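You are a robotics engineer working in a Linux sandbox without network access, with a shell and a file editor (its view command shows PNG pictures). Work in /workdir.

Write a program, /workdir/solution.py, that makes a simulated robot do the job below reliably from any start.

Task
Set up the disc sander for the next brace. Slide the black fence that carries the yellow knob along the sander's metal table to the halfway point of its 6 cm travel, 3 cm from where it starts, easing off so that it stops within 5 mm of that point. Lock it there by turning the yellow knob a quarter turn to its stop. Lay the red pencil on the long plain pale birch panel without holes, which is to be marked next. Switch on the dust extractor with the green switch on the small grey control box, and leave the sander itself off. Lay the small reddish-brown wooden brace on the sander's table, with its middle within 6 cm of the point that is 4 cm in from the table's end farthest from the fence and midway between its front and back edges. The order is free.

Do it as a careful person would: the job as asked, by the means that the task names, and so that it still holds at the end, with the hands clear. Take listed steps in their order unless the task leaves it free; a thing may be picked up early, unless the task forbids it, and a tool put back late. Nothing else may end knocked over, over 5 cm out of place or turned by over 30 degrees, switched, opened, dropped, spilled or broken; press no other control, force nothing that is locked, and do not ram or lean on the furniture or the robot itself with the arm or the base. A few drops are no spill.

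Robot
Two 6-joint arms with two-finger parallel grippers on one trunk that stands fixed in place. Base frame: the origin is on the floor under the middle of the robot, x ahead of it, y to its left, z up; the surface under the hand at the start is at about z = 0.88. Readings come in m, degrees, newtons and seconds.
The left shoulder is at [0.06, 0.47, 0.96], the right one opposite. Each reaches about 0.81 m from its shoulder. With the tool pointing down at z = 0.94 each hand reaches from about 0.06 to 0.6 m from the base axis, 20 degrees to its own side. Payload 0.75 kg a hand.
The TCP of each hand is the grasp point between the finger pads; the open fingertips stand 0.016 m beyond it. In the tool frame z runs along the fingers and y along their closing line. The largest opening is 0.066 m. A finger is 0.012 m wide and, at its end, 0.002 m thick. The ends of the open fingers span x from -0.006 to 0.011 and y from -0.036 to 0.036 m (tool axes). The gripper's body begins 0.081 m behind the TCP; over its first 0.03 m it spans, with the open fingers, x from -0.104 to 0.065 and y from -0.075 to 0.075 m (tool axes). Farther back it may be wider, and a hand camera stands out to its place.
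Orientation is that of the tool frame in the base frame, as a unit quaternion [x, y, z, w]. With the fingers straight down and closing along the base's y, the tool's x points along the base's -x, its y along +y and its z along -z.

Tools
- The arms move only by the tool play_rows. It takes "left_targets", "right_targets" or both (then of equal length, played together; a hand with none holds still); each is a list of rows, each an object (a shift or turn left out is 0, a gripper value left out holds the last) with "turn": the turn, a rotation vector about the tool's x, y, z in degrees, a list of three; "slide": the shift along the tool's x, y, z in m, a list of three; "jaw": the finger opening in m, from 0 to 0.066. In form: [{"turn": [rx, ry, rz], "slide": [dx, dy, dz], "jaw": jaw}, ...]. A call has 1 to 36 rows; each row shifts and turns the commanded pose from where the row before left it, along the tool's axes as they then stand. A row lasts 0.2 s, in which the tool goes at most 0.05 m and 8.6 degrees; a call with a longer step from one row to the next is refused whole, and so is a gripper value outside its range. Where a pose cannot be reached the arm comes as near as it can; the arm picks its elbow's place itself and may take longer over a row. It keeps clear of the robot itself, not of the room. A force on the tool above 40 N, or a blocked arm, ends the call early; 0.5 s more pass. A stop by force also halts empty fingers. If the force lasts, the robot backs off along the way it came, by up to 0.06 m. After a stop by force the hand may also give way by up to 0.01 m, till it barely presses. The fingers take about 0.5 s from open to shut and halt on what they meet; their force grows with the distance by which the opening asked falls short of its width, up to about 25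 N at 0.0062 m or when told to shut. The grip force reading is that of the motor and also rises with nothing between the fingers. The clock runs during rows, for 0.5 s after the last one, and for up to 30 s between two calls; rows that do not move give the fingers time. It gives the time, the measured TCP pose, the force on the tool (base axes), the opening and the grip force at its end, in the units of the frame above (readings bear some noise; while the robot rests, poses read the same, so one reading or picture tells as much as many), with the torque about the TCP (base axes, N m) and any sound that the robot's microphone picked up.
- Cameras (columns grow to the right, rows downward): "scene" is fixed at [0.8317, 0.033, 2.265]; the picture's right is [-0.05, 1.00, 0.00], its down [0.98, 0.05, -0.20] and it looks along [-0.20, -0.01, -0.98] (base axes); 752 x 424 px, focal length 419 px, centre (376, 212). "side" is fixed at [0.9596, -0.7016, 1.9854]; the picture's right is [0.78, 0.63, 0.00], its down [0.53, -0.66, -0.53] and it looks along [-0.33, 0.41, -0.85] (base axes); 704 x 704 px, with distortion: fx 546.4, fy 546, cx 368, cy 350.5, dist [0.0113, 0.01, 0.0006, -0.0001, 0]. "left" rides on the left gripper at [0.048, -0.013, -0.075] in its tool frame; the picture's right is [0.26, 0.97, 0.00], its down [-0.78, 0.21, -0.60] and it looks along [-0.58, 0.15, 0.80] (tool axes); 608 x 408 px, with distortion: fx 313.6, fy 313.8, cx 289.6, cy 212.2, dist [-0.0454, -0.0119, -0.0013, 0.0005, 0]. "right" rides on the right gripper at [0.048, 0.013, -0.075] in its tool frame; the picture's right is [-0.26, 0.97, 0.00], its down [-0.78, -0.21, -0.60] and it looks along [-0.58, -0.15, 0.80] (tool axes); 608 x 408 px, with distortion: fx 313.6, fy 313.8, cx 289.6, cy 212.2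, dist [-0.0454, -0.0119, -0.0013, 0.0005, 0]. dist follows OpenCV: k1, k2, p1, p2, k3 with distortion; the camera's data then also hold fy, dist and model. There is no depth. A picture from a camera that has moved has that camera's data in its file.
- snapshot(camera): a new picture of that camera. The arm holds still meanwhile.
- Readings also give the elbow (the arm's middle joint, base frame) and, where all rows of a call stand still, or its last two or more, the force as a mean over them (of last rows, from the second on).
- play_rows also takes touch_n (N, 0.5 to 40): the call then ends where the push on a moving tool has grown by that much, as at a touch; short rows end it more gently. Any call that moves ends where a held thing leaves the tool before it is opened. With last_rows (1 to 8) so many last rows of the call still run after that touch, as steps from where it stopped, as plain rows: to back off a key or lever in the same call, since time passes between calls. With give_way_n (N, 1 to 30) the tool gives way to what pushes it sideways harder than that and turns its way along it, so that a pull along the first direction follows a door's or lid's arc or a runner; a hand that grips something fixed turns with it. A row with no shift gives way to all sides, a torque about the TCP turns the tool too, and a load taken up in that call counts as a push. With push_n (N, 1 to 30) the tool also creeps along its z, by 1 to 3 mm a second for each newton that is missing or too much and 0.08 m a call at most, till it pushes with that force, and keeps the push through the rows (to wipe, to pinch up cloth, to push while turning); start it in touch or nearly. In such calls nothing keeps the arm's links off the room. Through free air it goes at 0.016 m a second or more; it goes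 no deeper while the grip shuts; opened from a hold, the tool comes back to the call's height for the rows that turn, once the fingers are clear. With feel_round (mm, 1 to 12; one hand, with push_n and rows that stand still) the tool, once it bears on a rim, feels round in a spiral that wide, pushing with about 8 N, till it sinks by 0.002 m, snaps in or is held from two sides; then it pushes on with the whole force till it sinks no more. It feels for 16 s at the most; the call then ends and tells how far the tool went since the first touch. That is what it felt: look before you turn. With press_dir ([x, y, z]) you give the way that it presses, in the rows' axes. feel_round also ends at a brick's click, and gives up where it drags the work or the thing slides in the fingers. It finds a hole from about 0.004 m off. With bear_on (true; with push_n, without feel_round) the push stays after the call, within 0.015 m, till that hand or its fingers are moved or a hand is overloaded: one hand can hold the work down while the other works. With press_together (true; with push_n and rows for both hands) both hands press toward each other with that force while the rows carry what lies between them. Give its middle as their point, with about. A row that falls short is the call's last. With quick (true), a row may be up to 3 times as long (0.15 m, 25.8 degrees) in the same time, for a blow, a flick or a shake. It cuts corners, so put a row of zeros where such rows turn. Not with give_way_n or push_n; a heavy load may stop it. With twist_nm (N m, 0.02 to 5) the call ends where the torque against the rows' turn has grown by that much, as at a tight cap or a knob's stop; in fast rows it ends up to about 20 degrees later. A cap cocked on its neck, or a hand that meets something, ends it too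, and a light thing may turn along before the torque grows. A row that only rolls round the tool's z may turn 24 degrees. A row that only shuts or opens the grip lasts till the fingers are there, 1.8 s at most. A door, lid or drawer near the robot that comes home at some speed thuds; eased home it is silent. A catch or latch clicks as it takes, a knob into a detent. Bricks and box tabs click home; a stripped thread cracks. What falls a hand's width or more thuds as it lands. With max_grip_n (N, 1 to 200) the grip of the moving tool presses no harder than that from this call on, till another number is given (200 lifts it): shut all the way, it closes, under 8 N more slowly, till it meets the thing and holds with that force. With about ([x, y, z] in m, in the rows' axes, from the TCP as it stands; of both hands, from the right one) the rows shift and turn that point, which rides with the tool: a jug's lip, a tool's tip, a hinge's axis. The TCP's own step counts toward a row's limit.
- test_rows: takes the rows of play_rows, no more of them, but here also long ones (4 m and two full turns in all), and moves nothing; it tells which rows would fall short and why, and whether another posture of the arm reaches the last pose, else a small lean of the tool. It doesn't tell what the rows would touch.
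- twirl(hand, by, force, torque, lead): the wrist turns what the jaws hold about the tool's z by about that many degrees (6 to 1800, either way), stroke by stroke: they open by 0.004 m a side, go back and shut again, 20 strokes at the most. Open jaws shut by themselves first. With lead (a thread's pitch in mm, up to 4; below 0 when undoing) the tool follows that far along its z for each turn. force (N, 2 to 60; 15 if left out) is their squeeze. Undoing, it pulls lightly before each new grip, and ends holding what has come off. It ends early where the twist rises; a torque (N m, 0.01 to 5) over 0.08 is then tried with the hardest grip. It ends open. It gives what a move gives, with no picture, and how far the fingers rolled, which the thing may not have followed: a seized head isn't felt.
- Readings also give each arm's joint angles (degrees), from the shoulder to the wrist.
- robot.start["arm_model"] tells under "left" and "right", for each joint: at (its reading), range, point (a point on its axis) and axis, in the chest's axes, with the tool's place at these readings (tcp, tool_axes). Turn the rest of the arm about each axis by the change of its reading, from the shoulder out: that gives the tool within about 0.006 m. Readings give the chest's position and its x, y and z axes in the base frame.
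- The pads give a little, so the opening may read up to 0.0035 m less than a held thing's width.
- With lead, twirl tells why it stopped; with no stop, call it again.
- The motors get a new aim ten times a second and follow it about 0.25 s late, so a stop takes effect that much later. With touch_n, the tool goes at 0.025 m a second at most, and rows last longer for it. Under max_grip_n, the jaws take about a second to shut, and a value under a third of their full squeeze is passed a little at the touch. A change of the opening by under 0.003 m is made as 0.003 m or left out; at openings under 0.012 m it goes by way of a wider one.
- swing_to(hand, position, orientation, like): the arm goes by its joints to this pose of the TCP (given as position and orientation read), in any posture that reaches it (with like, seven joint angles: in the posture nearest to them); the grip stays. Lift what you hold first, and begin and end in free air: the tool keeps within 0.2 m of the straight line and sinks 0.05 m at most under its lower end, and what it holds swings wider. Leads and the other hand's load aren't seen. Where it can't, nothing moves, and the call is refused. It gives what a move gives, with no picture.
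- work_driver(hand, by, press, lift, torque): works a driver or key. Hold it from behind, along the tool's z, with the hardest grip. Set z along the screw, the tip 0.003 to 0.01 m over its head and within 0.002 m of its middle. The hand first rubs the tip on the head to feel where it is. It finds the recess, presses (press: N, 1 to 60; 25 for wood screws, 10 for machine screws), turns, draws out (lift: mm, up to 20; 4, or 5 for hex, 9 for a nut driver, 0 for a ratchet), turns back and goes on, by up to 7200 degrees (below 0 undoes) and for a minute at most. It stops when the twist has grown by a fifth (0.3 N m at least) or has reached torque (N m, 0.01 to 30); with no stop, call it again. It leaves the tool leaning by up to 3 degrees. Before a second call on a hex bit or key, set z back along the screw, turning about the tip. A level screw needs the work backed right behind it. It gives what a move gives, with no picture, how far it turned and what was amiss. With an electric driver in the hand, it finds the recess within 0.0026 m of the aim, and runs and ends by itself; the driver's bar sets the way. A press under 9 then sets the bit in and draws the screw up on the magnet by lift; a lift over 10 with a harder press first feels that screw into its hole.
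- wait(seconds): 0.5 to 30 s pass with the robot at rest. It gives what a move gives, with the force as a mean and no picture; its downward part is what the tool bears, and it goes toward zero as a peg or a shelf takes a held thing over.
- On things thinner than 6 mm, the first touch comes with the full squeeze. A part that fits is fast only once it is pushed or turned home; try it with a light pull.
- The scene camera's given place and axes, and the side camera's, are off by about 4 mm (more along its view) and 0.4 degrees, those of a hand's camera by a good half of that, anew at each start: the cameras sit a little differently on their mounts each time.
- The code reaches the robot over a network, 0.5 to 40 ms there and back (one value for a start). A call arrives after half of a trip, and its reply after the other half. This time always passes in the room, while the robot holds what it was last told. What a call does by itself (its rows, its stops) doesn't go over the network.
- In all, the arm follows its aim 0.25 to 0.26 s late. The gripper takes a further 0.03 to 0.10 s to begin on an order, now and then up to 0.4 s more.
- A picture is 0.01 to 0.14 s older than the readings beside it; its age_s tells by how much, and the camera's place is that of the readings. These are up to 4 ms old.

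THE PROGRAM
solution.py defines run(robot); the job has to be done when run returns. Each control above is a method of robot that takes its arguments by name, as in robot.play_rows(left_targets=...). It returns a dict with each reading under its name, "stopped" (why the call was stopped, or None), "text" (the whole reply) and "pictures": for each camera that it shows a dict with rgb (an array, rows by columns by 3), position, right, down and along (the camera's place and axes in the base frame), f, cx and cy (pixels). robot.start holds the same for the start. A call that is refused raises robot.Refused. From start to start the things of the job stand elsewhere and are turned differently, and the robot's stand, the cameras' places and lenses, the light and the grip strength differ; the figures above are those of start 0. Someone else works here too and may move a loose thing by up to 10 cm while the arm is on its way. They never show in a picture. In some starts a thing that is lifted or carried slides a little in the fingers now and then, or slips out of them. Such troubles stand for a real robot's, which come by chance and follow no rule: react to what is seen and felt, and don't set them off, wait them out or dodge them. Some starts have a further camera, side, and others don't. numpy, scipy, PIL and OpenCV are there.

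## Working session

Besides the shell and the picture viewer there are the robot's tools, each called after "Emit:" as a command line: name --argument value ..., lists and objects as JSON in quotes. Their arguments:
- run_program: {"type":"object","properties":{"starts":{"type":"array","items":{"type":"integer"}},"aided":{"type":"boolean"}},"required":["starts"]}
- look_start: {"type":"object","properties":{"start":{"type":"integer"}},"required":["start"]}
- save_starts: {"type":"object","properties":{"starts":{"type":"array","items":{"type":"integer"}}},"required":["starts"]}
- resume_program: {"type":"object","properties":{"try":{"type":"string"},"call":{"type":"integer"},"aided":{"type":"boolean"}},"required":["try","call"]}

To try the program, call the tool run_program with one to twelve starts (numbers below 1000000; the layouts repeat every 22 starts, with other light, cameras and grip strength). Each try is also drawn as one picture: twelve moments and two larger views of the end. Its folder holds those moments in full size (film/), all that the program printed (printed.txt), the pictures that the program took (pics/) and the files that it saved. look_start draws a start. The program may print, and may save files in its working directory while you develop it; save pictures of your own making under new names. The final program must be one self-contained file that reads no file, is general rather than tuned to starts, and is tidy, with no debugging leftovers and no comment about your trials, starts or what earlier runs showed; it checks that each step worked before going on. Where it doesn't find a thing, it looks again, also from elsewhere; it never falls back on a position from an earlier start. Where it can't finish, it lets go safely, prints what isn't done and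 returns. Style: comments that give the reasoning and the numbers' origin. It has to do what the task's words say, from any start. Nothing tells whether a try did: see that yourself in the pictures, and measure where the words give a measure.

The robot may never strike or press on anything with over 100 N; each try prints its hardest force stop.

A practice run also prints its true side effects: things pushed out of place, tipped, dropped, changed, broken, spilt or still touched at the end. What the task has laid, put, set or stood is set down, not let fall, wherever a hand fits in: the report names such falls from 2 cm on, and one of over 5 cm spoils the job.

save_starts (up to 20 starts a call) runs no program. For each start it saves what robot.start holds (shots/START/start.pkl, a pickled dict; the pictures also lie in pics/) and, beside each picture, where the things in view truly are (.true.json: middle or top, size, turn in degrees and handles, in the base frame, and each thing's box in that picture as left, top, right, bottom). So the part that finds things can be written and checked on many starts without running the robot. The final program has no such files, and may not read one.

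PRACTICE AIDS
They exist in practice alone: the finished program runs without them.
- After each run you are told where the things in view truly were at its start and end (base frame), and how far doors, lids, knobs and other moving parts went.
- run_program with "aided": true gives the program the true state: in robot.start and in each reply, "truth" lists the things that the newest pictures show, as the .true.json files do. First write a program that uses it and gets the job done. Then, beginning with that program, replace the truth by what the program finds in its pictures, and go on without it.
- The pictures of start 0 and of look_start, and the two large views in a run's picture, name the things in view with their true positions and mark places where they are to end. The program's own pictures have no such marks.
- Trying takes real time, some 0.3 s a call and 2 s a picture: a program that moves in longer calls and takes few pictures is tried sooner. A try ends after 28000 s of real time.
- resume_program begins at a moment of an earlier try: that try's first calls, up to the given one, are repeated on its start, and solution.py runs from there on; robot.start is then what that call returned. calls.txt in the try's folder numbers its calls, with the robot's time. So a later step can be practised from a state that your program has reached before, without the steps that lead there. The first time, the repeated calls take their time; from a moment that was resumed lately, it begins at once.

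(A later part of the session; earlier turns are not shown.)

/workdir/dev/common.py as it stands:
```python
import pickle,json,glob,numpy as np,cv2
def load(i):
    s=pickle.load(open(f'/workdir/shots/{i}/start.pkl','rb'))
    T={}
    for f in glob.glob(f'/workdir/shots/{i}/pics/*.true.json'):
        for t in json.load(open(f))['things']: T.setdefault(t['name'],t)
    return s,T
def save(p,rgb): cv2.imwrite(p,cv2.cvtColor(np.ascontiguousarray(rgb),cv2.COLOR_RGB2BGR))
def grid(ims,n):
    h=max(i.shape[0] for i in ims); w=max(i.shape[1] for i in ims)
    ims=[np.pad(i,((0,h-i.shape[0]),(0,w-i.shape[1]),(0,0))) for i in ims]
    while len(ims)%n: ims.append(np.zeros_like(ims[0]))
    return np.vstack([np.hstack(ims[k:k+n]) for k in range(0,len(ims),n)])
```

```bash
cd /workdir; head -34 runs/004_start0/printed.txt | cut -c1-230; cd dev; python3 -c "
from common import *
log=pickle.load(open('/workdir/runs/004_start0/log.pkl','rb'))
ims=[list(o['pictures'].values())[0]['rgb'] for o in log]
save('/workdir/pics/a.png',grid([ims[i] for i in (2,5,6,8)],2))
"
```

```text
right t 2.0 cmd [ 0.36 -0.25  1.25] err [-1.6 -1.1 -1.8] rot [-0.5  0.3 -0.3] F [-9.0, -8.4, -16.9] T [0.29, -0.21, 0.01] gap 0.066 q [36.8, 0.2, 0.0, 53.7, -1.0, 106.6, 1.5] None []
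right t 3.5 cmd [ 0.443 -0.111  1.209] err [ 0.4 -4.4 -3.1] rot [-1.3  0.3 -0.5] F [-13.2, -12.6, -13.9] T [-0.35, 0.26, -0.04] gap 0.066 q [41.2, 17.9, 0.0, 43.2, 4.1, 85.3, -7.6] None []
   truth [('sander fence', 0.0), ('fence lock', 0.0)]
left t 5.4 cmd [0.36 0.25 1.22] err [-3.3  1.8 -3.5] rot [ 0.5  0.5 -0.1] F [-6.8, 7.9, -10.0] T [0.17, 0.33, 0.05] gap 0.066 q [44.7, -17.0, 0.0, 86.2, -16.2, 74.8, 23.7] None []
left t 7.2 cmd [0.3924 0.049  1.1413] err [-2.   2.3 -6.4] rot [ 0.8  0.4 -0.4] F [-4.1, 16.8, -6.1] T [-0.18, 0.14, -0.34] gap 0.04 q [70.3, 17.1, 0.0, 74.5, -63.7, 71.6, 81.9] None []
   truth [('sander fence', 0.0), ('fence lock', 0.0)]
left t 8.1 cmd [0.4467 0.049  1.1159] err [-4.9  1.7 -5.5] rot [0.5 0.1 0.2] F [-8.7, 16.4, -4.4] T [0.06, 0.17, 0.37] gap 0.04 q [64.5, 21.9, 0.0, 72.2, -64.2, 65.7, 82.0] None []
   truth [('sander fence', 0.0), ('fence lock', 0.0)]
left t 8.8 cmd [0.4649 0.049  1.1075] err [-4.2  1.2 -4.7] rot [0.5 0.  0.2] F [-10.9, 17.6, -3.7] T [0.11, 0.1, 0.41] gap 0.04 q [62.4, 23.9, 0.0, 70.6, -64.2, 63.6, 81.4] None []
   truth [('sander fence', 0.0), ('fence lock', 0.0)]
   truth [('sander fence', 0.0), ('fence lock', 0.0)]
left t 9.6 cmd [0.4794 0.049  1.1007] err [-11.1  -6.9   0. ] rot [ 0.3 -0.4 -1.1] F [-15.1, 14.4, -1.6] T [0.15, 0.01, 0.4] gap 0.0397 q [61.9, 25.4, 0.0, 68.7, -64.2, 62.0, 80.7] None []
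   truth [('sander fence', -0.0), ('fence lock', 0.3)]
   truth [('sander fence', -0.0), ('fence lock', 0.3)]
left t 11.0 cmd [0.4794 0.049  1.1007] err [-2.8 -0.5 -3.5] rot [ 0.6 -0.1 -0.1] F [-10.6, 16.1, -4.6] T [0.04, -0.08, 0.03] gap 0.0 q [60.8, 25.8, 0.0, 68.6, -64.1, 61.9, 80.5] None []
   truth [('sander fence', 0.0), ('fence lock', 0.3)]
   truth [('sander fence', 0.0), ('fence lock', 0.3)]
left t 12.3 cmd [0.4794 0.039  1.1007] err [-0.4  0.2 -3.9] rot [ 0.7 -0.3  0. ] F [-9.4, 19.9, -6.6] T [-0.15, -0.18, -0.36] gap 0.0 q [61.2, 27.9, 0.0, 65.2, -63.6, 62.9, 79.5] None []
   truth [('sander fence', 0.0), ('fence lock', 0.3)]
left t 13.7 cmd [0.4794 0.029  1.1007] err [ 0.8  1.1 -3.5] rot [ 0.6 -0.3 -0. ] F [-9.3, 20.3, -6.1] T [-0.16, -0.21, -0.35] gap 0.0 q [61.5, 30.0, 0.0, 61.8, -63.0, 63.8, 78.3] None []
   truth [('sander fence', 0.0), ('fence lock', 0.3)]
left t 15.1 cmd [0.4794 0.019  1.1007] err [ 0.9  0.3 -4.3] rot [ 0.7 -0.1  0. ] F [-11.1, 21.6, -6.6] T [-0.13, -0.2, -0.34] gap 0.0 q [62.1, 32.4, 0.0, 57.8, -62.4, 65.1, 77.0] None []
   truth [('sander fence', 0.0), ('fence lock', 0.3)]
left t 16.4 cmd [0.4794 0.0196 1.1007] err [  2.2  -5.1 -24.7] rot [2.4 0.8 0.4] F [10.6, -22.5, 2.1] T [0.22, -0.06, 0.35] gap 0.0 q [60.3, 28.5, 0.0, 67.5, -61.7, 53.2, 74.8] None []
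   truth [('sander fence', 0.0), ('fence lock', 0.3)]
left t 17.7 cmd [0.4796 0.0202 1.1007] err [  2.1  -5.4 -23.5] rot [2.1 0.9 0.3] F [11.0, -20.6, 1.0] T [0.21, -0.02, 0.31] gap 0.0 q [57.5, 23.4, 0.0, 75.2, -58.9, 40.6, 69.2] None []
   truth [('sander fence', 0.0), ('fence lock', 0.3)]
left t 19.1 cmd [0.4799 0.0208 1.1007] err [  2.5  -4.7 -23.7] rot [2.1 0.9 0.4] F [11.4, -17.4, 1.4] T [0.26, 0.03, 0.31] gap 0.0 q [54.1, 20.1, 0.0, 80.3, -51.7, 28.8, 58.3] None []
   truth [('sander fence', 0.0), ('fence lock', 0.3)]
left t 20.5 cmd [0.4802 0.0213 1.1007] err [  2.8  -5.2 -23.6] rot [ 2.2  1.  -0.1] F [12.8, -18.8, 0.4] T [0.36, 0.17, 0.29] gap 0.0 q [50.0, 18.2, 0.0, 82.9, -29.9, 18.9, 32.2] None []
   truth [('sander fence', 0.0), ('fence lock', 0.3)]
left t 22.1 cmd [0.4807 0.0218 1.1007] err [ -1.3  -8.1 -22.9] rot [ 2.   1.3 -0.5] F [10.2, -14.1, 0.6] T [0.21, 0.05, 0.06] gap 0.0 q [46.2, 17.8, 0.0, 83.3, 13.1, 16.8, -14.9] None []
   truth [('sander fence', 0.0), ('fence lock', 0.3)]
```

View /workdir/pics/a.png

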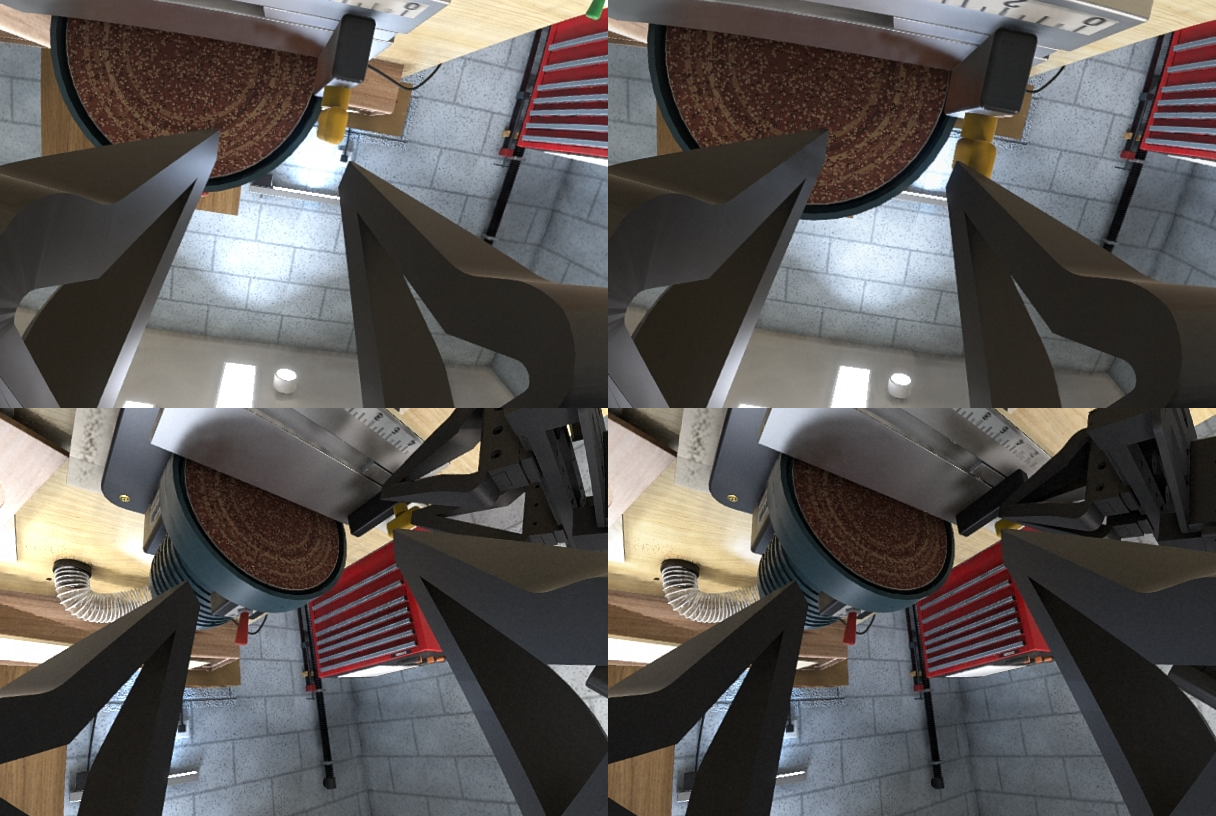

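```bash
cd /workdir; cat > dev/lib1.py <<'E'
import numpy as np, cv2, pickle
from scipy.spatial.transform import Rotation as Rot
np.set_printoptions(suppress=True,linewidth=200)
def unit(v):
    v=np.asarray(v,float); return v/np.linalg.norm(v)
def tool_frame(heading,tilt,roll=0.0):
    return (Rot.from_euler('z',heading,degrees=True)*Rot.from_euler('y',180-tilt,degrees=True)*Rot.from_euler('z',roll,degrees=True)).as_matrix()
JN=[0,1,3,4,5,6]
class Chain:
    def __init__(s,start,side):
        m=start['arm_model'][side]; c=np.array([0,0,0.96])
        s.at=np.array(m['at'])[JN]; s.axis=np.array([unit(m['axis'][j]) for j in JN]); s.point=np.array(m['point'])[JN]+c
        s.tcp=np.array(m['tcp'])+c; s.R0=Rot.from_matrix(np.array(m['tool_axes']).T).as_matrix(); s.range=np.array(m['range'])[JN]
    def fk(s,q,jac=False):
        R=np.eye(3);t=np.zeros(3);A=[];P=[]
        for a,p,d in zip(s.axis,s.point,np.radians(np.array(q)-s.at)):
            A.append(R@a);P.append(R@p+t)
            Rj=cv2.Rodrigues(a*d)[0]
            t=t+R@(p-Rj@p);R=R@Rj
        p=R@s.tcp+t;R=R@s.R0
        if not jac: return p,R
        A=np.array(A);P=np.array(P)
        return p,R,np.vstack([np.cross(A,p-P).T,A.T])
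    def ik(s,p,R,q):
        q=np.array(q,float)
        for _ in range(60):
            p1,R1,J=s.fk(q,True)
            e=np.r_[p-p1,cv2.Rodrigues(R@R1.T)[0].ravel()]
            if np.abs(e).max()<1e-6: break
            d=np.linalg.solve(J.T@J+1e-6*np.eye(6),J.T@e); d*=min(1,0.3/np.abs(d).max())
            q+=np.degrees(d)
        return q
class Arm:
    def __init__(s,robot,name,log):
        s.r=robot; s.n=name; s.last=robot.start; s.log=log
        s.ch=Chain(robot.start,name)
        s.p=s.pos(); s.R=s.rot(); s.qc=s.q()
    def pos(s): return np.array(s.last[s.n+'_position'])
    def q(s): return np.array(s.last[s.n+'_joint angles'])[JN]
    def rot(s): return Rot.from_quat(s.last[s.n+'_orientation']).as_matrix()
    def goq(s,q,**kw): return s.go(*s.ch.fk(q),**kw)
    def go(s,p,R=None,jaw=None,step=0.04,astep=7.0,hold=0,quiet=False,**kw):
        R=s.R if R is None else R; p=np.asarray(p,float)
        rv=Rot.from_matrix(s.R.T@R).as_rotvec()
        n=max(1,int(np.ceil(max(np.linalg.norm(p-s.p)/step,np.degrees(np.linalg.norm(rv))/astep))))
        rows=[];Rk=s.R.copy();d=(p-s.p)/n
        for k in range(n):
            row={'slide':list(Rk.T@d),'turn':list(np.degrees(rv/n))}
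            if jaw is not None: row['jaw']=jaw
            rows.append(row);Rk=Rk@Rot.from_rotvec(rv/n).as_matrix()
        rows+=[{'slide':[0,0,0]}]*hold
        for k in range(0,len(rows),36):
            s.last=s.r.play_rows(**{s.n+'_targets':rows[k:k+36]},**kw)
            if s.last['stopped']: break
        s.p=p;s.R=R
        if s.last['stopped']: s.p=s.pos();s.R=s.rot()
        s.qc=s.ch.ik(s.p,s.R,s.q())
        s.log.append(dict(kind='move',side=s.n,p=s.p,R=s.R,qc=s.qc,read={k:v for k,v in s.last.items() if k!='pictures'}))
        if not quiet: s.show()
        return s.last
    def snap(s,tag=''):
        o=s.r.snapshot(camera=s.n)
        s.log.append(dict(kind='pic',tag=tag,side=s.n,pic=o['pictures'][s.n],truth=o.get('truth'),read={k:v for k,v in s.last.items() if k!='pictures'},qc=s.qc))
        return o
    def show(s):
        L=s.last
        print(s.n[0],L['clock'],'err',((s.pos()-s.p)*1000).round(1),'F',L[s.n+'_force'],'gap',L[s.n+'_finger_gap'],'q',s.q(),'lag',(s.q()-s.qc).round(1),L['stopped'] or '')
E
cat dev/lib1.py > solution.py; cat >> solution.py <<'E'
def run(robot):
    log=[dict(kind='start',start=dict(robot.start))]
    L=Arm(robot,'left',log);R=Arm(robot,'right',log)
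    T={t['name']:t for t in robot.start['truth']}
    k=np.array(T['fence lock']['handles'][0])
    rng=np.random.default_rng(1)
    L.go([0.36,0.3,1.22],tool_frame(-30,30));L.snap()
    for h,t,r,d in [(-45,45,0,.16),(-45,45,-50,.12),(-45,45,-50,.07),(-45,45,-25,.07),(-45,45,0,.07),(-45,45,25,.07),(-45,45,50,.07),(-45,45,50,.12),(-70,55,0,.10),(-70,55,30,.07),(-20,55,0,.10),(-20,55,-30,.07),(-45,45,-100,.10),(-45,45,-150,.10),(-45,45,-150,.06),(-45,45,0,.10),(-45,45,100,.10),(-45,45,150,.10),(-45,45,150,.06),(-45,45,0,.07)]:
        F=tool_frame(h,t,r); L.go(k-d*F[:,2]+[0,0,.01],F,hold=1);L.snap()
    q0=L.qc.copy()
    for j in range(6):
        print('joint',j)
        for d in (-1,-2,-3,-2,-1,0,1,0.5,0):
            q=q0.copy();q[j]+=d*(1 if j<3 else 2);L.goq(q);L.snap(f'j{j}')
    L.go([0.40,0.3,1.2],tool_frame(-30,30));L.snap()
    sw=k+[0.126,0.221,-0.137]
    for h,t,r,d in [(-20,35,0,.14),(-20,35,0,.07),(-20,35,60,.07),(-20,35,-60,.07),(-20,35,-90,.1),(-50,45,0,.07),(0,50,0,.08)]:
        F=tool_frame(h,t,r); L.go(sw-d*F[:,2]+[0,0,.01],F,hold=1);L.snap()
    L.go([0.3,0.45,1.16],tool_frame(0,0));L.snap()
    y=k[1]-0.049
    for p,h,t,r in [((.33,-.33,1.2),20,10,0),((.33,-.22,1.2),35,15,0),((.38,-.15,1.2),45,35,0),((.38,-.15,1.2),45,35,50),((.38,-.15,1.2),45,35,-50),((.42,-.1,1.17),45,45,0),((.42,-.1,1.17),45,45,130),((.42,-.1,1.17),45,45,0),((.42,-.1,1.17),45,45,-130),((.42,-.13,1.15),60,35,0),((.3,-.25,1.1),45,0,0),((.33,-.25,1.0),45,0,0),((.33,-.3,1.0),0,0,0),((.4,-.35,1.05),0,0,0),((.5,-.35,1.05),0,0,0),((.55,-.35,1.0),0,0,0),((.5,-.35,1.05),60,0,0),((.5,-.35,1.05),-60,0,0),((.3,-.45,1.1),0,0,0)]:
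        R.go(np.array(p)+[0,y,0],tool_frame(h,t,r),hold=1);R.snap()
    pickle.dump(log,open('log.pkl','wb'))
E
```

```text
(no output)
```

Emit:
run_program --starts '[0]' --aided true

```text
start 0: the program ran to its end; ended at 159 s after 206 calls; force stops 0; side effects: fence lock was not taken as far as it goes; picture: runs/005_start0/film.png
truly, at the start (base frame, m): sander fence middle [0.496, 0.048, 1.072], slid to 0.0 (shut 0.0, open 0.06); fence lock middle [0.483, 0.049, 1.098], turned to 0.0 degrees (shut 0.0, open 90.0); pencil middle [0.369, -0.256, 0.884], turned -103.0 degrees; birch back panel middle [0.816, -0.345, 0.884], turned -1.0 degrees; extractor switch middle [0.607, 0.27, 0.957], turned to -22.0 degrees (shut -22.0, open 22.0); hardwood brace middle [0.45, -0.27, 0.895], turned -90.0 degrees; sander table top [0.493, -0.065, 1.062], turned -90.0 degrees; tape measure middle [0.3, -0.5, 0.913], turned -90.0 degrees
truly, at the end (base frame, m): sander fence middle [0.496, 0.048, 1.072], slid to 0.0 (shut 0.0, open 0.06); fence lock middle [0.483, 0.049, 1.098], turned to 0.0 degrees (shut 0.0, open 90.0); pencil middle [0.369, -0.256, 0.884], turned -103.0 degrees; birch back panel middle [0.816, -0.345, 0.884], turned -1.0 degrees; extractor switch middle [0.607, 0.27, 0.957], turned to -22.0 degrees (shut -22.0, open 22.0); hardwood brace middle [0.45, -0.27, 0.895], turned -90.0 degrees; sander table top [0.493, -0.065, 1.062], turned -90.0 degrees; tape measure middle [0.3, -0.5, 0.913], turned -90.0 degrees
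truly, parts that move: sander fence slides from 0 (shut) to 60 (open) mm: 0 at the start, 0 to 0 on the way, 0 at the end; fence lock turns from 0 (shut) to 90 (open) degrees: 0 at the start, 0 to 0 on the way, 0 at the end; extractor switch turns from -22 (shut) to 22 (open) degrees: -22 at the start, -22 to -22 on the way, -22 at the end; sander switch turns from -22 (shut) to 22 (open) degrees: -22 at the start, -22 to -22 on the way, -22 at the end; sanding disc turns from 0 (shut) to 360 (open) degrees: -0 at the start, -0 to -0 on the way, -0 at the end
-5.8, -10.4] gap 0.066 q [ 28.6 -11.7  76.1  -1.8 106.3   8.1] lag [ 0.2 -0.5  0.7 -0.3  0.3  0.3] 
r 112.4 err [-2.4 -1.6 -0.6] F [-8.0, -8.9, -9.8] gap 0.066 q [ 44.5  -2.7  66.9  -3.  101.5   8.7] lag [ 0.4 -0.3  0.3 -0.6  0.4  0.4] 
r 113.9 err [-2.7 -0.4  2.4] F [1.1, 2.3, 7.3] gap 0.066 q [45.6 -0.6 69.9 -0.8 76.1  0.5] lag [ 0.6  0.  -0.6 -0.8  1.   0.5] 
r 116.3 err [-0.9  0.7 -1.8] F [-6.7, -6.1, -8.3] gap 0.066 q [45.4 -0.6 70.8 -0.6 75.  49.8] lag [ 0.4  0.   0.3 -0.6 -0.1 -0.1] 
r 120.0 err [-0.7  0.7 -2.1] F [4.0, 2.2, 7.0] gap 0.066 q [ 45.5  -0.5  70.7  -0.8  75.2 -49.3] lag [ 0.5  0.1  0.1 -0.8  0.1  0.7] 
r 122.3 err [0.9 0.4 1.8] F [2.1, 0.8, 6.5] gap 0.066 q [46.2  4.4 74.3 -1.4 56.6  1.3] lag [ 0.1  0.4 -0.9 -0.5  0.7  0.1] 
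r 126.9 err [ 0.7  1.  -4.7] F [-1.6, -3.2, -3.4] gap 0.066 q [ 46.4   4.4  75.4  -1.7  55.8 131.3] lag [ 0.3  0.4  0.2 -0.8  0.   0.1] 
r 131.4 err [ 0.3  1.1 -4.6] F [-7.1, -7.8, -7.4] gap 0.066 q [46.5  4.4 75.3 -1.9 56.   2. ] lag [ 0.4  0.4  0.1 -1.   0.1  0.8] 
r 136.0 err [-0.3  1.9 -5.3] F [-3.1, -2.4, -4.1] gap 0.066 q [  46.5    4.4   75.4   -1.8   55.9 -128.1] lag [ 0.4  0.4  0.1 -0.8  0.2  0.6] 
r 140.1 err [ 0.6  2.5 -5.1] F [4.5, 5.2, 6.3] gap 0.066 q [ 39.1   7.2  71.2  12.   69.5 -22.5] lag [ 0.6  0.7 -0.2 -0.9  0.   0. ] 
r 142.1 err [ 4.1  1.9 -6. ] F [11.4, 9.4, 3.8] gap 0.066 q [42.6 -4.8 89.1 -0.5 96.5 -2.7] lag [ 0.1  1.2 -0.2 -0.5 -0.3 -0.2] 
r 143.4 err [-0.8  1.9  1.9] F [-0.3, 0.9, 5.7] gap 0.066 q [ 39.8  -1.1 102.5  -0.5  78.4  -5.3] lag [ 0.6 -0.2 -0.2 -0.5  0.1  0.6] 
r 145.6 err [ 1.9  1.1 -5.7] F [11.1, 7.2, 2.1] gap 0.066 q [ 32.4  -5.  108.5  -0.4  77.6  32.4] lag [ 0.2  1.3 -0.3 -0.4  0.1  0.3] 
r 146.9 err [-2.7  1.1  0. ] F [-11.1, -3.6, -6.9] gap 0.066 q [19.9 -0.3 92.2 -0.3 88.  19.9] lag [ 0.5 -0.5  0.5 -0.3 -0.1  0.5] 
r 148.2 err [-1.4  2.   0.1] F [-17.5, -3.9, -8.9] gap 0.066 q [15.6 19.6 65.2 -0.2 95.3 15.6] lag [ 0.3 -0.1  0.2 -0.2 -0.   0.4] 
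r 149.4 err [-2.3  1.8 -0.5] F [-18.9, -4.8, -4.9] gap 0.066 q [14.1 31.  56.6 -0.2 93.1 14.1] lag [ 0.3  0.2 -0.2 -0.2  0.6  0.4] 
r 151.9 err [  5.    0.  -11.6] F [20.2, 4.6, 3.9] gap 0.066 q [ 15.2  21.7  64.1  -0.2  95.5 -44.5] lag [-0.1  2.  -0.9 -0.2  0.2  0.3] 
r 156.3 err [  3.    0.2 -12.1] F [15.0, 3.8, 3.5] gap 0.066 q [15.3 21.4 64.8 -0.2 95.4 75.1] lag [ 0.1  1.7 -0.2 -0.2  0.1 -0.1] 
r 158.8 err [ 3.7  2.4 -2.4] F [11.0, 2.3, 4.3] gap 0.066 q [  5.3 -21.1 104.2   0.   97.1   5.2] lag [ 0.5  0.8 -0.2 -0.  -0.4  0.5]
```

```bash
cd /workdir; sed -n 2,82p runs/005_start0/printed.txt | sed -e 's/gap 0.066//' -e 's/F \[[^]]*\]//' | cut -c1-130; cd dev; python3 -c "
from common import *
log=pickle.load(open('/workdir/runs/005_start0/log.pkl','rb'))
ims=[o['pic']['rgb'] for o in log if o['kind']=='pic']
save('/workdir/pics/a.png',grid([ims[i] for i in (3,5,7,15)],2))
"
```

```text
l 3.9 err [ 0.4 -0.1 -1.8]   q [45.   0.7 68.9 -0.5 66.2  0.2] lag [ 0.2  0.4 -0.6 -0.7  0.9  0.5] 
l 6.3 err [-2.2 -0.4  0.7]   q [45.2  4.3 69.9 -0.5 61.2 49.6] lag [ 0.4  0.  -0.3 -0.7  0.6 -0.1] 
l 7.4 err [-2.8 -0.5 -2.9]   q [45.3 10.1 69.5 -0.5 56.2 50. ] lag [ 0.5  0.   0.1 -0.7  0.6  0.3] 
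l 9.0 err [-1.7 -1.1 -1.8]   q [45.2 10.1 69.5 -0.4 55.7 24.9] lag [ 0.4  0.   0.1 -0.6  0.1  0.2] 
l 10.5 err [-1.4 -1.  -2. ]   q [45.1 10.2 69.5 -0.4 55.7  0.1] lag [ 0.3  0.1  0.1 -0.6  0.1  0.4] 
l 12.0 err [-0.8 -1.3 -2.3]   q [ 45.1  10.2  69.5  -0.4  55.5 -24.9] lag [ 0.3  0.1  0.1 -0.5 -0.1  0.4] 
l 13.6 err [-0.9 -1.1 -2.8]   q [ 45.1  10.2  69.6  -0.5  55.6 -50.1] lag [ 0.3  0.1  0.2 -0.6  0.   0.2] 
l 14.7 err [  4.   -5.5 -16.6]   q [ 45.2   6.   70.4  -0.6  60.5 -50.1] lag [ 0.4  1.7  0.2 -0.7 -0.1  0.2] 
l 16.7 err [ 0.7 -2.4 -2.7]   q [ 29.7   6.4  78.2  39.5  55.8 -51.6] lag [ 0.4  0.5 -0.4 -0.7  0.1  0.2] 
l 18.5 err [-0.7  1.3 -4. ]   q [ 31.6   9.5  77.3  39.   53.  -81. ] lag [ 0.  -0.   0.2 -0.8  0.3  0.3] 
l 21.5 err [-1.8  0.8 -3.5]   q [ 60.4   5.5  79.6 -40.2  55.3  51.2] lag [ 0.1 -0.3  0.8 -0.2 -0.2 -0.2] 
l 23.2 err [-3.   0.2 -2.8]   q [ 58.5   9.3  77.7 -40.2  53.   80.6] lag [ 0.4 -0.1  0.4 -0.6  0.6 -0.3] 
l 25.7 err [  2.2  -6.4 -21.6]   q [45.3  8.4 70.7 -0.5 58.4 99.9] lag [ 0.5  1.9  0.6 -0.7 -0.   0.2] 
l 28.1 err [  3.5  -5.1 -17.6]   q [ 45.1   8.3  70.2  -0.4  58.6 149.7] lag [ 0.3  1.8  0.1 -0.6  0.2 -0. ] 
l 29.2 err [-2.9  0.3 -2.9]   q [ 45.2  11.1  69.7  -0.5  54.8 149.8] lag [ 0.4 -0.2  0.7 -0.7  0.2  0.1] 
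l 34.4 err [  4.7  -6.4 -17.9]   q [45.1  8.7 69.7 -0.3 58.8  0.1] lag [ 0.3  2.2 -0.4 -0.5  0.3  0.4] 
l 38.1 err [  4.5  -5.1 -17.2]   q [ 45.1   8.4  70.   -0.6  58.7 -99.8] lag [ 0.3  1.9 -0.1 -0.7  0.3  0.5] 
l 40.5 err [  3.7  -6.  -17.1]   q [  45.2    8.3   70.1   -0.5   58.4 -149.8] lag [ 0.4  1.8  0.  -0.6  0.   0.5] 
l 41.7 err [-2.4 -0.2 -3.3]   q [  45.3   11.4   69.2   -0.8   55.2 -149.8] lag [ 0.5  0.   0.2 -0.9  0.6  0.5] 
l 46.8 err [  2.1  -4.1 -13.5]   q [45.1 11.5 69.3 -0.3 55.8 -0.9] lag [ 0.3  1.4 -0.1 -0.5  0.2 -0.6] 
joint 0
l 47.6 err [  0.6  -4.8 -13.9]   q [44.3 11.5 69.3 -0.4 56.  -0.3] lag [ 0.5  1.4 -0.1 -0.6  0.4 -0. ] 
l 48.3 err [  0.5  -5.1 -13.8]   q [43.4 11.5 69.2 -0.5 56.  -0.3] lag [ 0.6  1.4 -0.2 -0.7  0.4 -0. ] 
l 49.0 err [  1.   -4.7 -13.8]   q [42.3 11.6 69.2 -0.5 56.1 -0.2] lag [ 0.5  1.5 -0.2 -0.7  0.5  0.1] 
l 49.8 err [  2.6  -2.9 -12.6]   q [43.2 11.5 69.1 -0.9 56.2  0.2] lag [ 0.4  1.4 -0.3 -1.1  0.6  0.5] 
l 50.5 err [  2.3  -2.9 -12.4]   q [44.2 11.5 69.1 -1.  56.2  0.2] lag [ 0.4  1.4 -0.3 -1.2  0.6  0.5] 
l 51.4 err [  2.8  -3.2 -11.8]   q [45.1 11.4 69.1 -0.9 55.9  0.3] lag [ 0.3  1.3 -0.3 -1.1  0.3  0.6] 
l 52.1 err [  2.4  -2.8 -11.9]   q [46.1 11.4 69.2 -0.8 56.   0.3] lag [ 0.3  1.3 -0.2 -1.   0.4  0.6] 
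l 52.8 err [  0.7  -4.9 -11.4]   q [45.9 11.4 69.2 -0.7 55.9 -0.1] lag [ 0.6  1.3 -0.2 -0.9  0.3  0.2] 
l 53.6 err [  1.2  -4.3 -12.2]   q [45.2 11.4 69.2 -0.3 56.  -0.3] lag [ 0.4  1.3 -0.2 -0.5  0.4 -0. ] 
joint 1
l 54.3 err [  3.7  -6.7 -21.4]   q [45.1 11.4 69.2 -0.2 56.  -0.3] lag [ 0.3  2.3 -0.2 -0.4  0.4 -0. ] 
l 55.1 err [  3.2  -6.  -19.8]   q [45.1 10.2 69.2 -0.2 56.1 -0.3] lag [ 0.3  2.1 -0.2 -0.4  0.5 -0. ] 
l 55.8 err [  3.6  -6.  -19.6]   q [45.1  9.1 69.4 -0.1 55.9 -0.3] lag [ 0.3  2.   0.  -0.3  0.3 -0. ] 
l 56.5 err [  1.1  -3.7 -10.5]   q [45.1  9.1 69.5 -0.1 55.6 -0.3] lag [ 0.3  1.   0.1 -0.3  0.  -0. ] 
l 57.3 err [-1.7 -1.2 -1.2]   q [45.1  9.1 69.5 -0.1 55.7 -0.3] lag [ 0.3  0.   0.1 -0.3  0.1 -0. ] 
l 58.1 err [-2.4 -0.3  1.4]   q [45.1  9.8 69.5 -0.1 55.7 -0.4] lag [ 0.3 -0.3  0.1 -0.3  0.1 -0.1] 
l 58.9 err [-2.3  0.2  0.2]   q [45.1 10.9 69.5 -0.2 55.9 -0.4] lag [ 0.3 -0.2  0.1 -0.4  0.3 -0.1] 
l 59.6 err [-0.6 -0.7 -5.1]   q [45.  11.  69.4 -0.2 56.  -0.5] lag [ 0.2  0.4  0.  -0.4  0.4 -0.2] 
l 60.3 err [ 0.4 -1.4 -6.9]   q [45.  11.  68.9 -0.2 56.5 -0.5] lag [ 0.2  0.9 -0.5 -0.4  0.9 -0.2] 
joint 2
l 61.1 err [  0.3  -1.4 -11.3]   q [45.  11.  68.6 -0.2 56.2 -0.5] lag [ 0.2  0.9  0.2 -0.4  0.6 -0.2] 
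l 61.8 err [  0.8  -1.9 -10.9]   q [45.  11.  67.6 -0.2 56.  -0.5] lag [ 0.2  0.9  0.2 -0.4  0.4 -0.2] 
l 62.6 err [  0.9  -1.6 -10.7]   q [45.  11.  66.5 -0.2 56.1 -0.5] lag [ 0.2  0.9  0.1 -0.4  0.5 -0.2] 
l 63.3 err [ 1.9 -2.8 -5.7]   q [45.  11.  66.9 -0.2 55.8 -0.5] lag [ 0.2  0.9 -0.5 -0.4  0.2 -0.2] 
l 64.0 err [ 1.8 -2.8 -7.2]   q [45.  11.  68.2 -0.2 55.6 -0.5] lag [ 0.2  0.9 -0.2 -0.4  0.  -0.2] 
l 64.8 err [ 1.6 -2.5 -7.4]   q [45.  10.9 69.2 -0.2 55.7 -0.5] lag [ 0.2  0.8 -0.2 -0.4  0.1 -0.2] 
l 65.5 err [ 1.8 -2.6 -6. ]   q [45.  10.9 70.1 -0.3 55.6 -0.5] lag [ 0.2  0.8 -0.3 -0.5  0.  -0.2] 
l 66.3 err [  0.7  -1.4 -10.7]   q [45.  10.9 70.1 -0.3 55.9 -0.5] lag [ 0.2  0.8  0.2 -0.5  0.3 -0.2] 
l 67.0 err [  0.5  -1.4 -10.9]   q [45.  10.9 69.6 -0.3 56.1 -0.5] lag [ 0.2  0.8  0.2 -0.5  0.5 -0.2] 
joint 3
l 67.8 err [ -0.2  -2.4 -10.6]   q [45.1 10.9 69.6 -2.1 56.  -0.2] lag [ 0.3  0.8  0.2 -0.3  0.4  0.1] 
l 68.6 err [  1.   -1.6 -10.1]   q [45.1 10.9 69.6 -4.6 55.9 -0.1] lag [ 0.3  0.8  0.2 -0.8  0.3  0.2] 
l 69.3 err [  0.3  -2.5 -10.1]   q [45.1 10.9 69.6 -6.3 55.8  0. ] lag [ 0.3  0.8  0.2 -0.5  0.2  0.3] 
l 70.1 err [ 1.9 -0.7 -9.8]   q [45.1 10.9 69.6 -5.1 55.9  0.1] lag [ 0.3  0.8  0.2 -1.3  0.3  0.4] 
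l 70.8 err [  1.1  -0.8 -10.3]   q [45.1 10.9 69.6 -2.8 56.  -0.1] lag [ 0.3  0.8  0.2 -1.   0.4  0.2] 
l 71.7 err [ 1.4 -1.9 -9.6]   q [45.1 10.9 69.5 -0.7 55.7 -0.2] lag [ 0.3  0.8  0.1 -0.9  0.1  0.1] 
l 72.4 err [ 0.6 -2.1 -9.8]   q [45.1 10.9 69.5  1.6 56.  -0.3] lag [ 0.3  0.8  0.1 -0.6  0.4 -0. ] 
l 73.1 err [ 1.  -1.5 -9.1]   q [45.1 10.9 69.4  0.3 56.   0. ] lag [ 0.3  0.8  0.  -0.9  0.4  0.3] 
l 73.9 err [-0.5 -2.8 -9.1]   q [45.1 10.9 69.4  0.  56.  -0.1] lag [ 0.3  0.8  0.  -0.2  0.4  0.2] 
joint 4
l 74.6 err [ 0.6 -2.4 -9. ]   q [45.1 10.9 69.4 -0.4 54.  -0.1] lag [ 0.3  0.8  0.  -0.6  0.4  0.2] 
l 75.4 err [ -0.8  -1.4 -10.2]   q [45.1 10.9 69.3 -0.3 52.7 -0.1] lag [ 0.3  0.8 -0.1 -0.5  1.1  0.2] 
l 76.1 err [ 0.3 -2.1 -8.7]   q [45.1 10.9 69.3 -0.3 50.2 -0.2] lag [ 0.3  0.8 -0.1 -0.5  0.6  0.1] 
l 76.8 err [ 1.7 -3.2 -6.7]   q [45.1 10.9 69.3 -0.4 51.4 -0.2] lag [ 0.3  0.8 -0.1 -0.6 -0.2  0.1] 
l 77.6 err [ 1.4 -2.7 -7. ]   q [45.1 10.9 69.3 -0.4 53.6 -0.1] lag [ 0.3  0.8 -0.1 -0.6  0.   0.2] 
l 78.3 err [ 1.4 -2.7 -7.1]   q [45.1 10.9 69.2 -0.4 55.6 -0.1] lag [ 0.3  0.8 -0.2 -0.6  0.   0.2] 
l 79.1 err [ 1.6 -2.2 -7.1]   q [45.1 10.9 69.2 -0.6 57.7  0. ] lag [ 0.3  0.8 -0.2 -0.8  0.1  0.3] 
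l 79.9 err [ 0.3 -1.2 -8.5]   q [45.1 10.9 69.2 -0.5 57.4 -0.1] lag [ 0.3  0.8 -0.2 -0.7  0.8  0.2] 
l 80.7 err [ 0.8 -1.5 -8.1]   q [45.1 10.9 69.2 -0.5 56.2 -0.1] lag [ 0.3  0.8 -0.2 -0.7  0.6  0.2] 
joint 5
l 81.4 err [ 0.1 -2.3 -8.3]   q [45.1 10.9 69.2 -0.3 56.1 -2.1] lag [ 0.3  0.8 -0.2 -0.5  0.5  0.2] 
l 82.2 err [ 0.8 -1.9 -8. ]   q [45.1 10.9 69.2 -0.5 56.  -4. ] lag [ 0.3  0.8 -0.2 -0.7  0.4  0.3] 
l 82.9 err [ 0.9 -2.6 -7.6]   q [45.1 10.9 69.3 -0.3 55.8 -6. ] lag [ 0.3  0.8 -0.1 -0.5  0.2  0.3] 
l 83.7 err [ 0.8 -2.7 -7.6]   q [45.  10.9 69.3 -0.2 55.8 -4.7] lag [ 0.2  0.8 -0.1 -0.4  0.2 -0.4] 
l 84.4 err [ 1.3 -2.2 -7.7]   q [45.  10.9 69.3 -0.4 55.8 -2.4] lag [ 0.2  0.8 -0.1 -0.6  0.2 -0.1] 
l 85.1 err [ 1.2 -2.  -7.8]   q [45.1 10.9 69.3 -0.5 55.9 -0.4] lag [ 0.3  0.8 -0.1 -0.7  0.3 -0.1] 
l 85.9 err [ 1.2 -2.  -7.9]   q [45.1 10.9 69.3 -0.5 55.9  1.6] lag [ 0.3  0.8 -0.1 -0.7  0.3 -0.1] 
l 86.6 err [ 1.2 -2.  -7.9]   q [45.1 10.9 69.3 -0.5 55.9  1.2] lag [ 0.3  0.8 -0.1 -0.7  0.3  0.5] 
l 87.4 err [ 0.7 -2.1 -8.2]   q [45.1 10.9 69.3 -0.3 56.  -0.1] lag [ 0.3  0.8 -0.1 -0.5  0.4  0.2] 
l 89.1 err [ 5.5 -2.6 -6.6]   q [ 25.7 -10.   80.1   1.7  80.7  -4.3] lag [ 0.4  1.2 -0.1 -0.7 -0.4  0.2] 
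```

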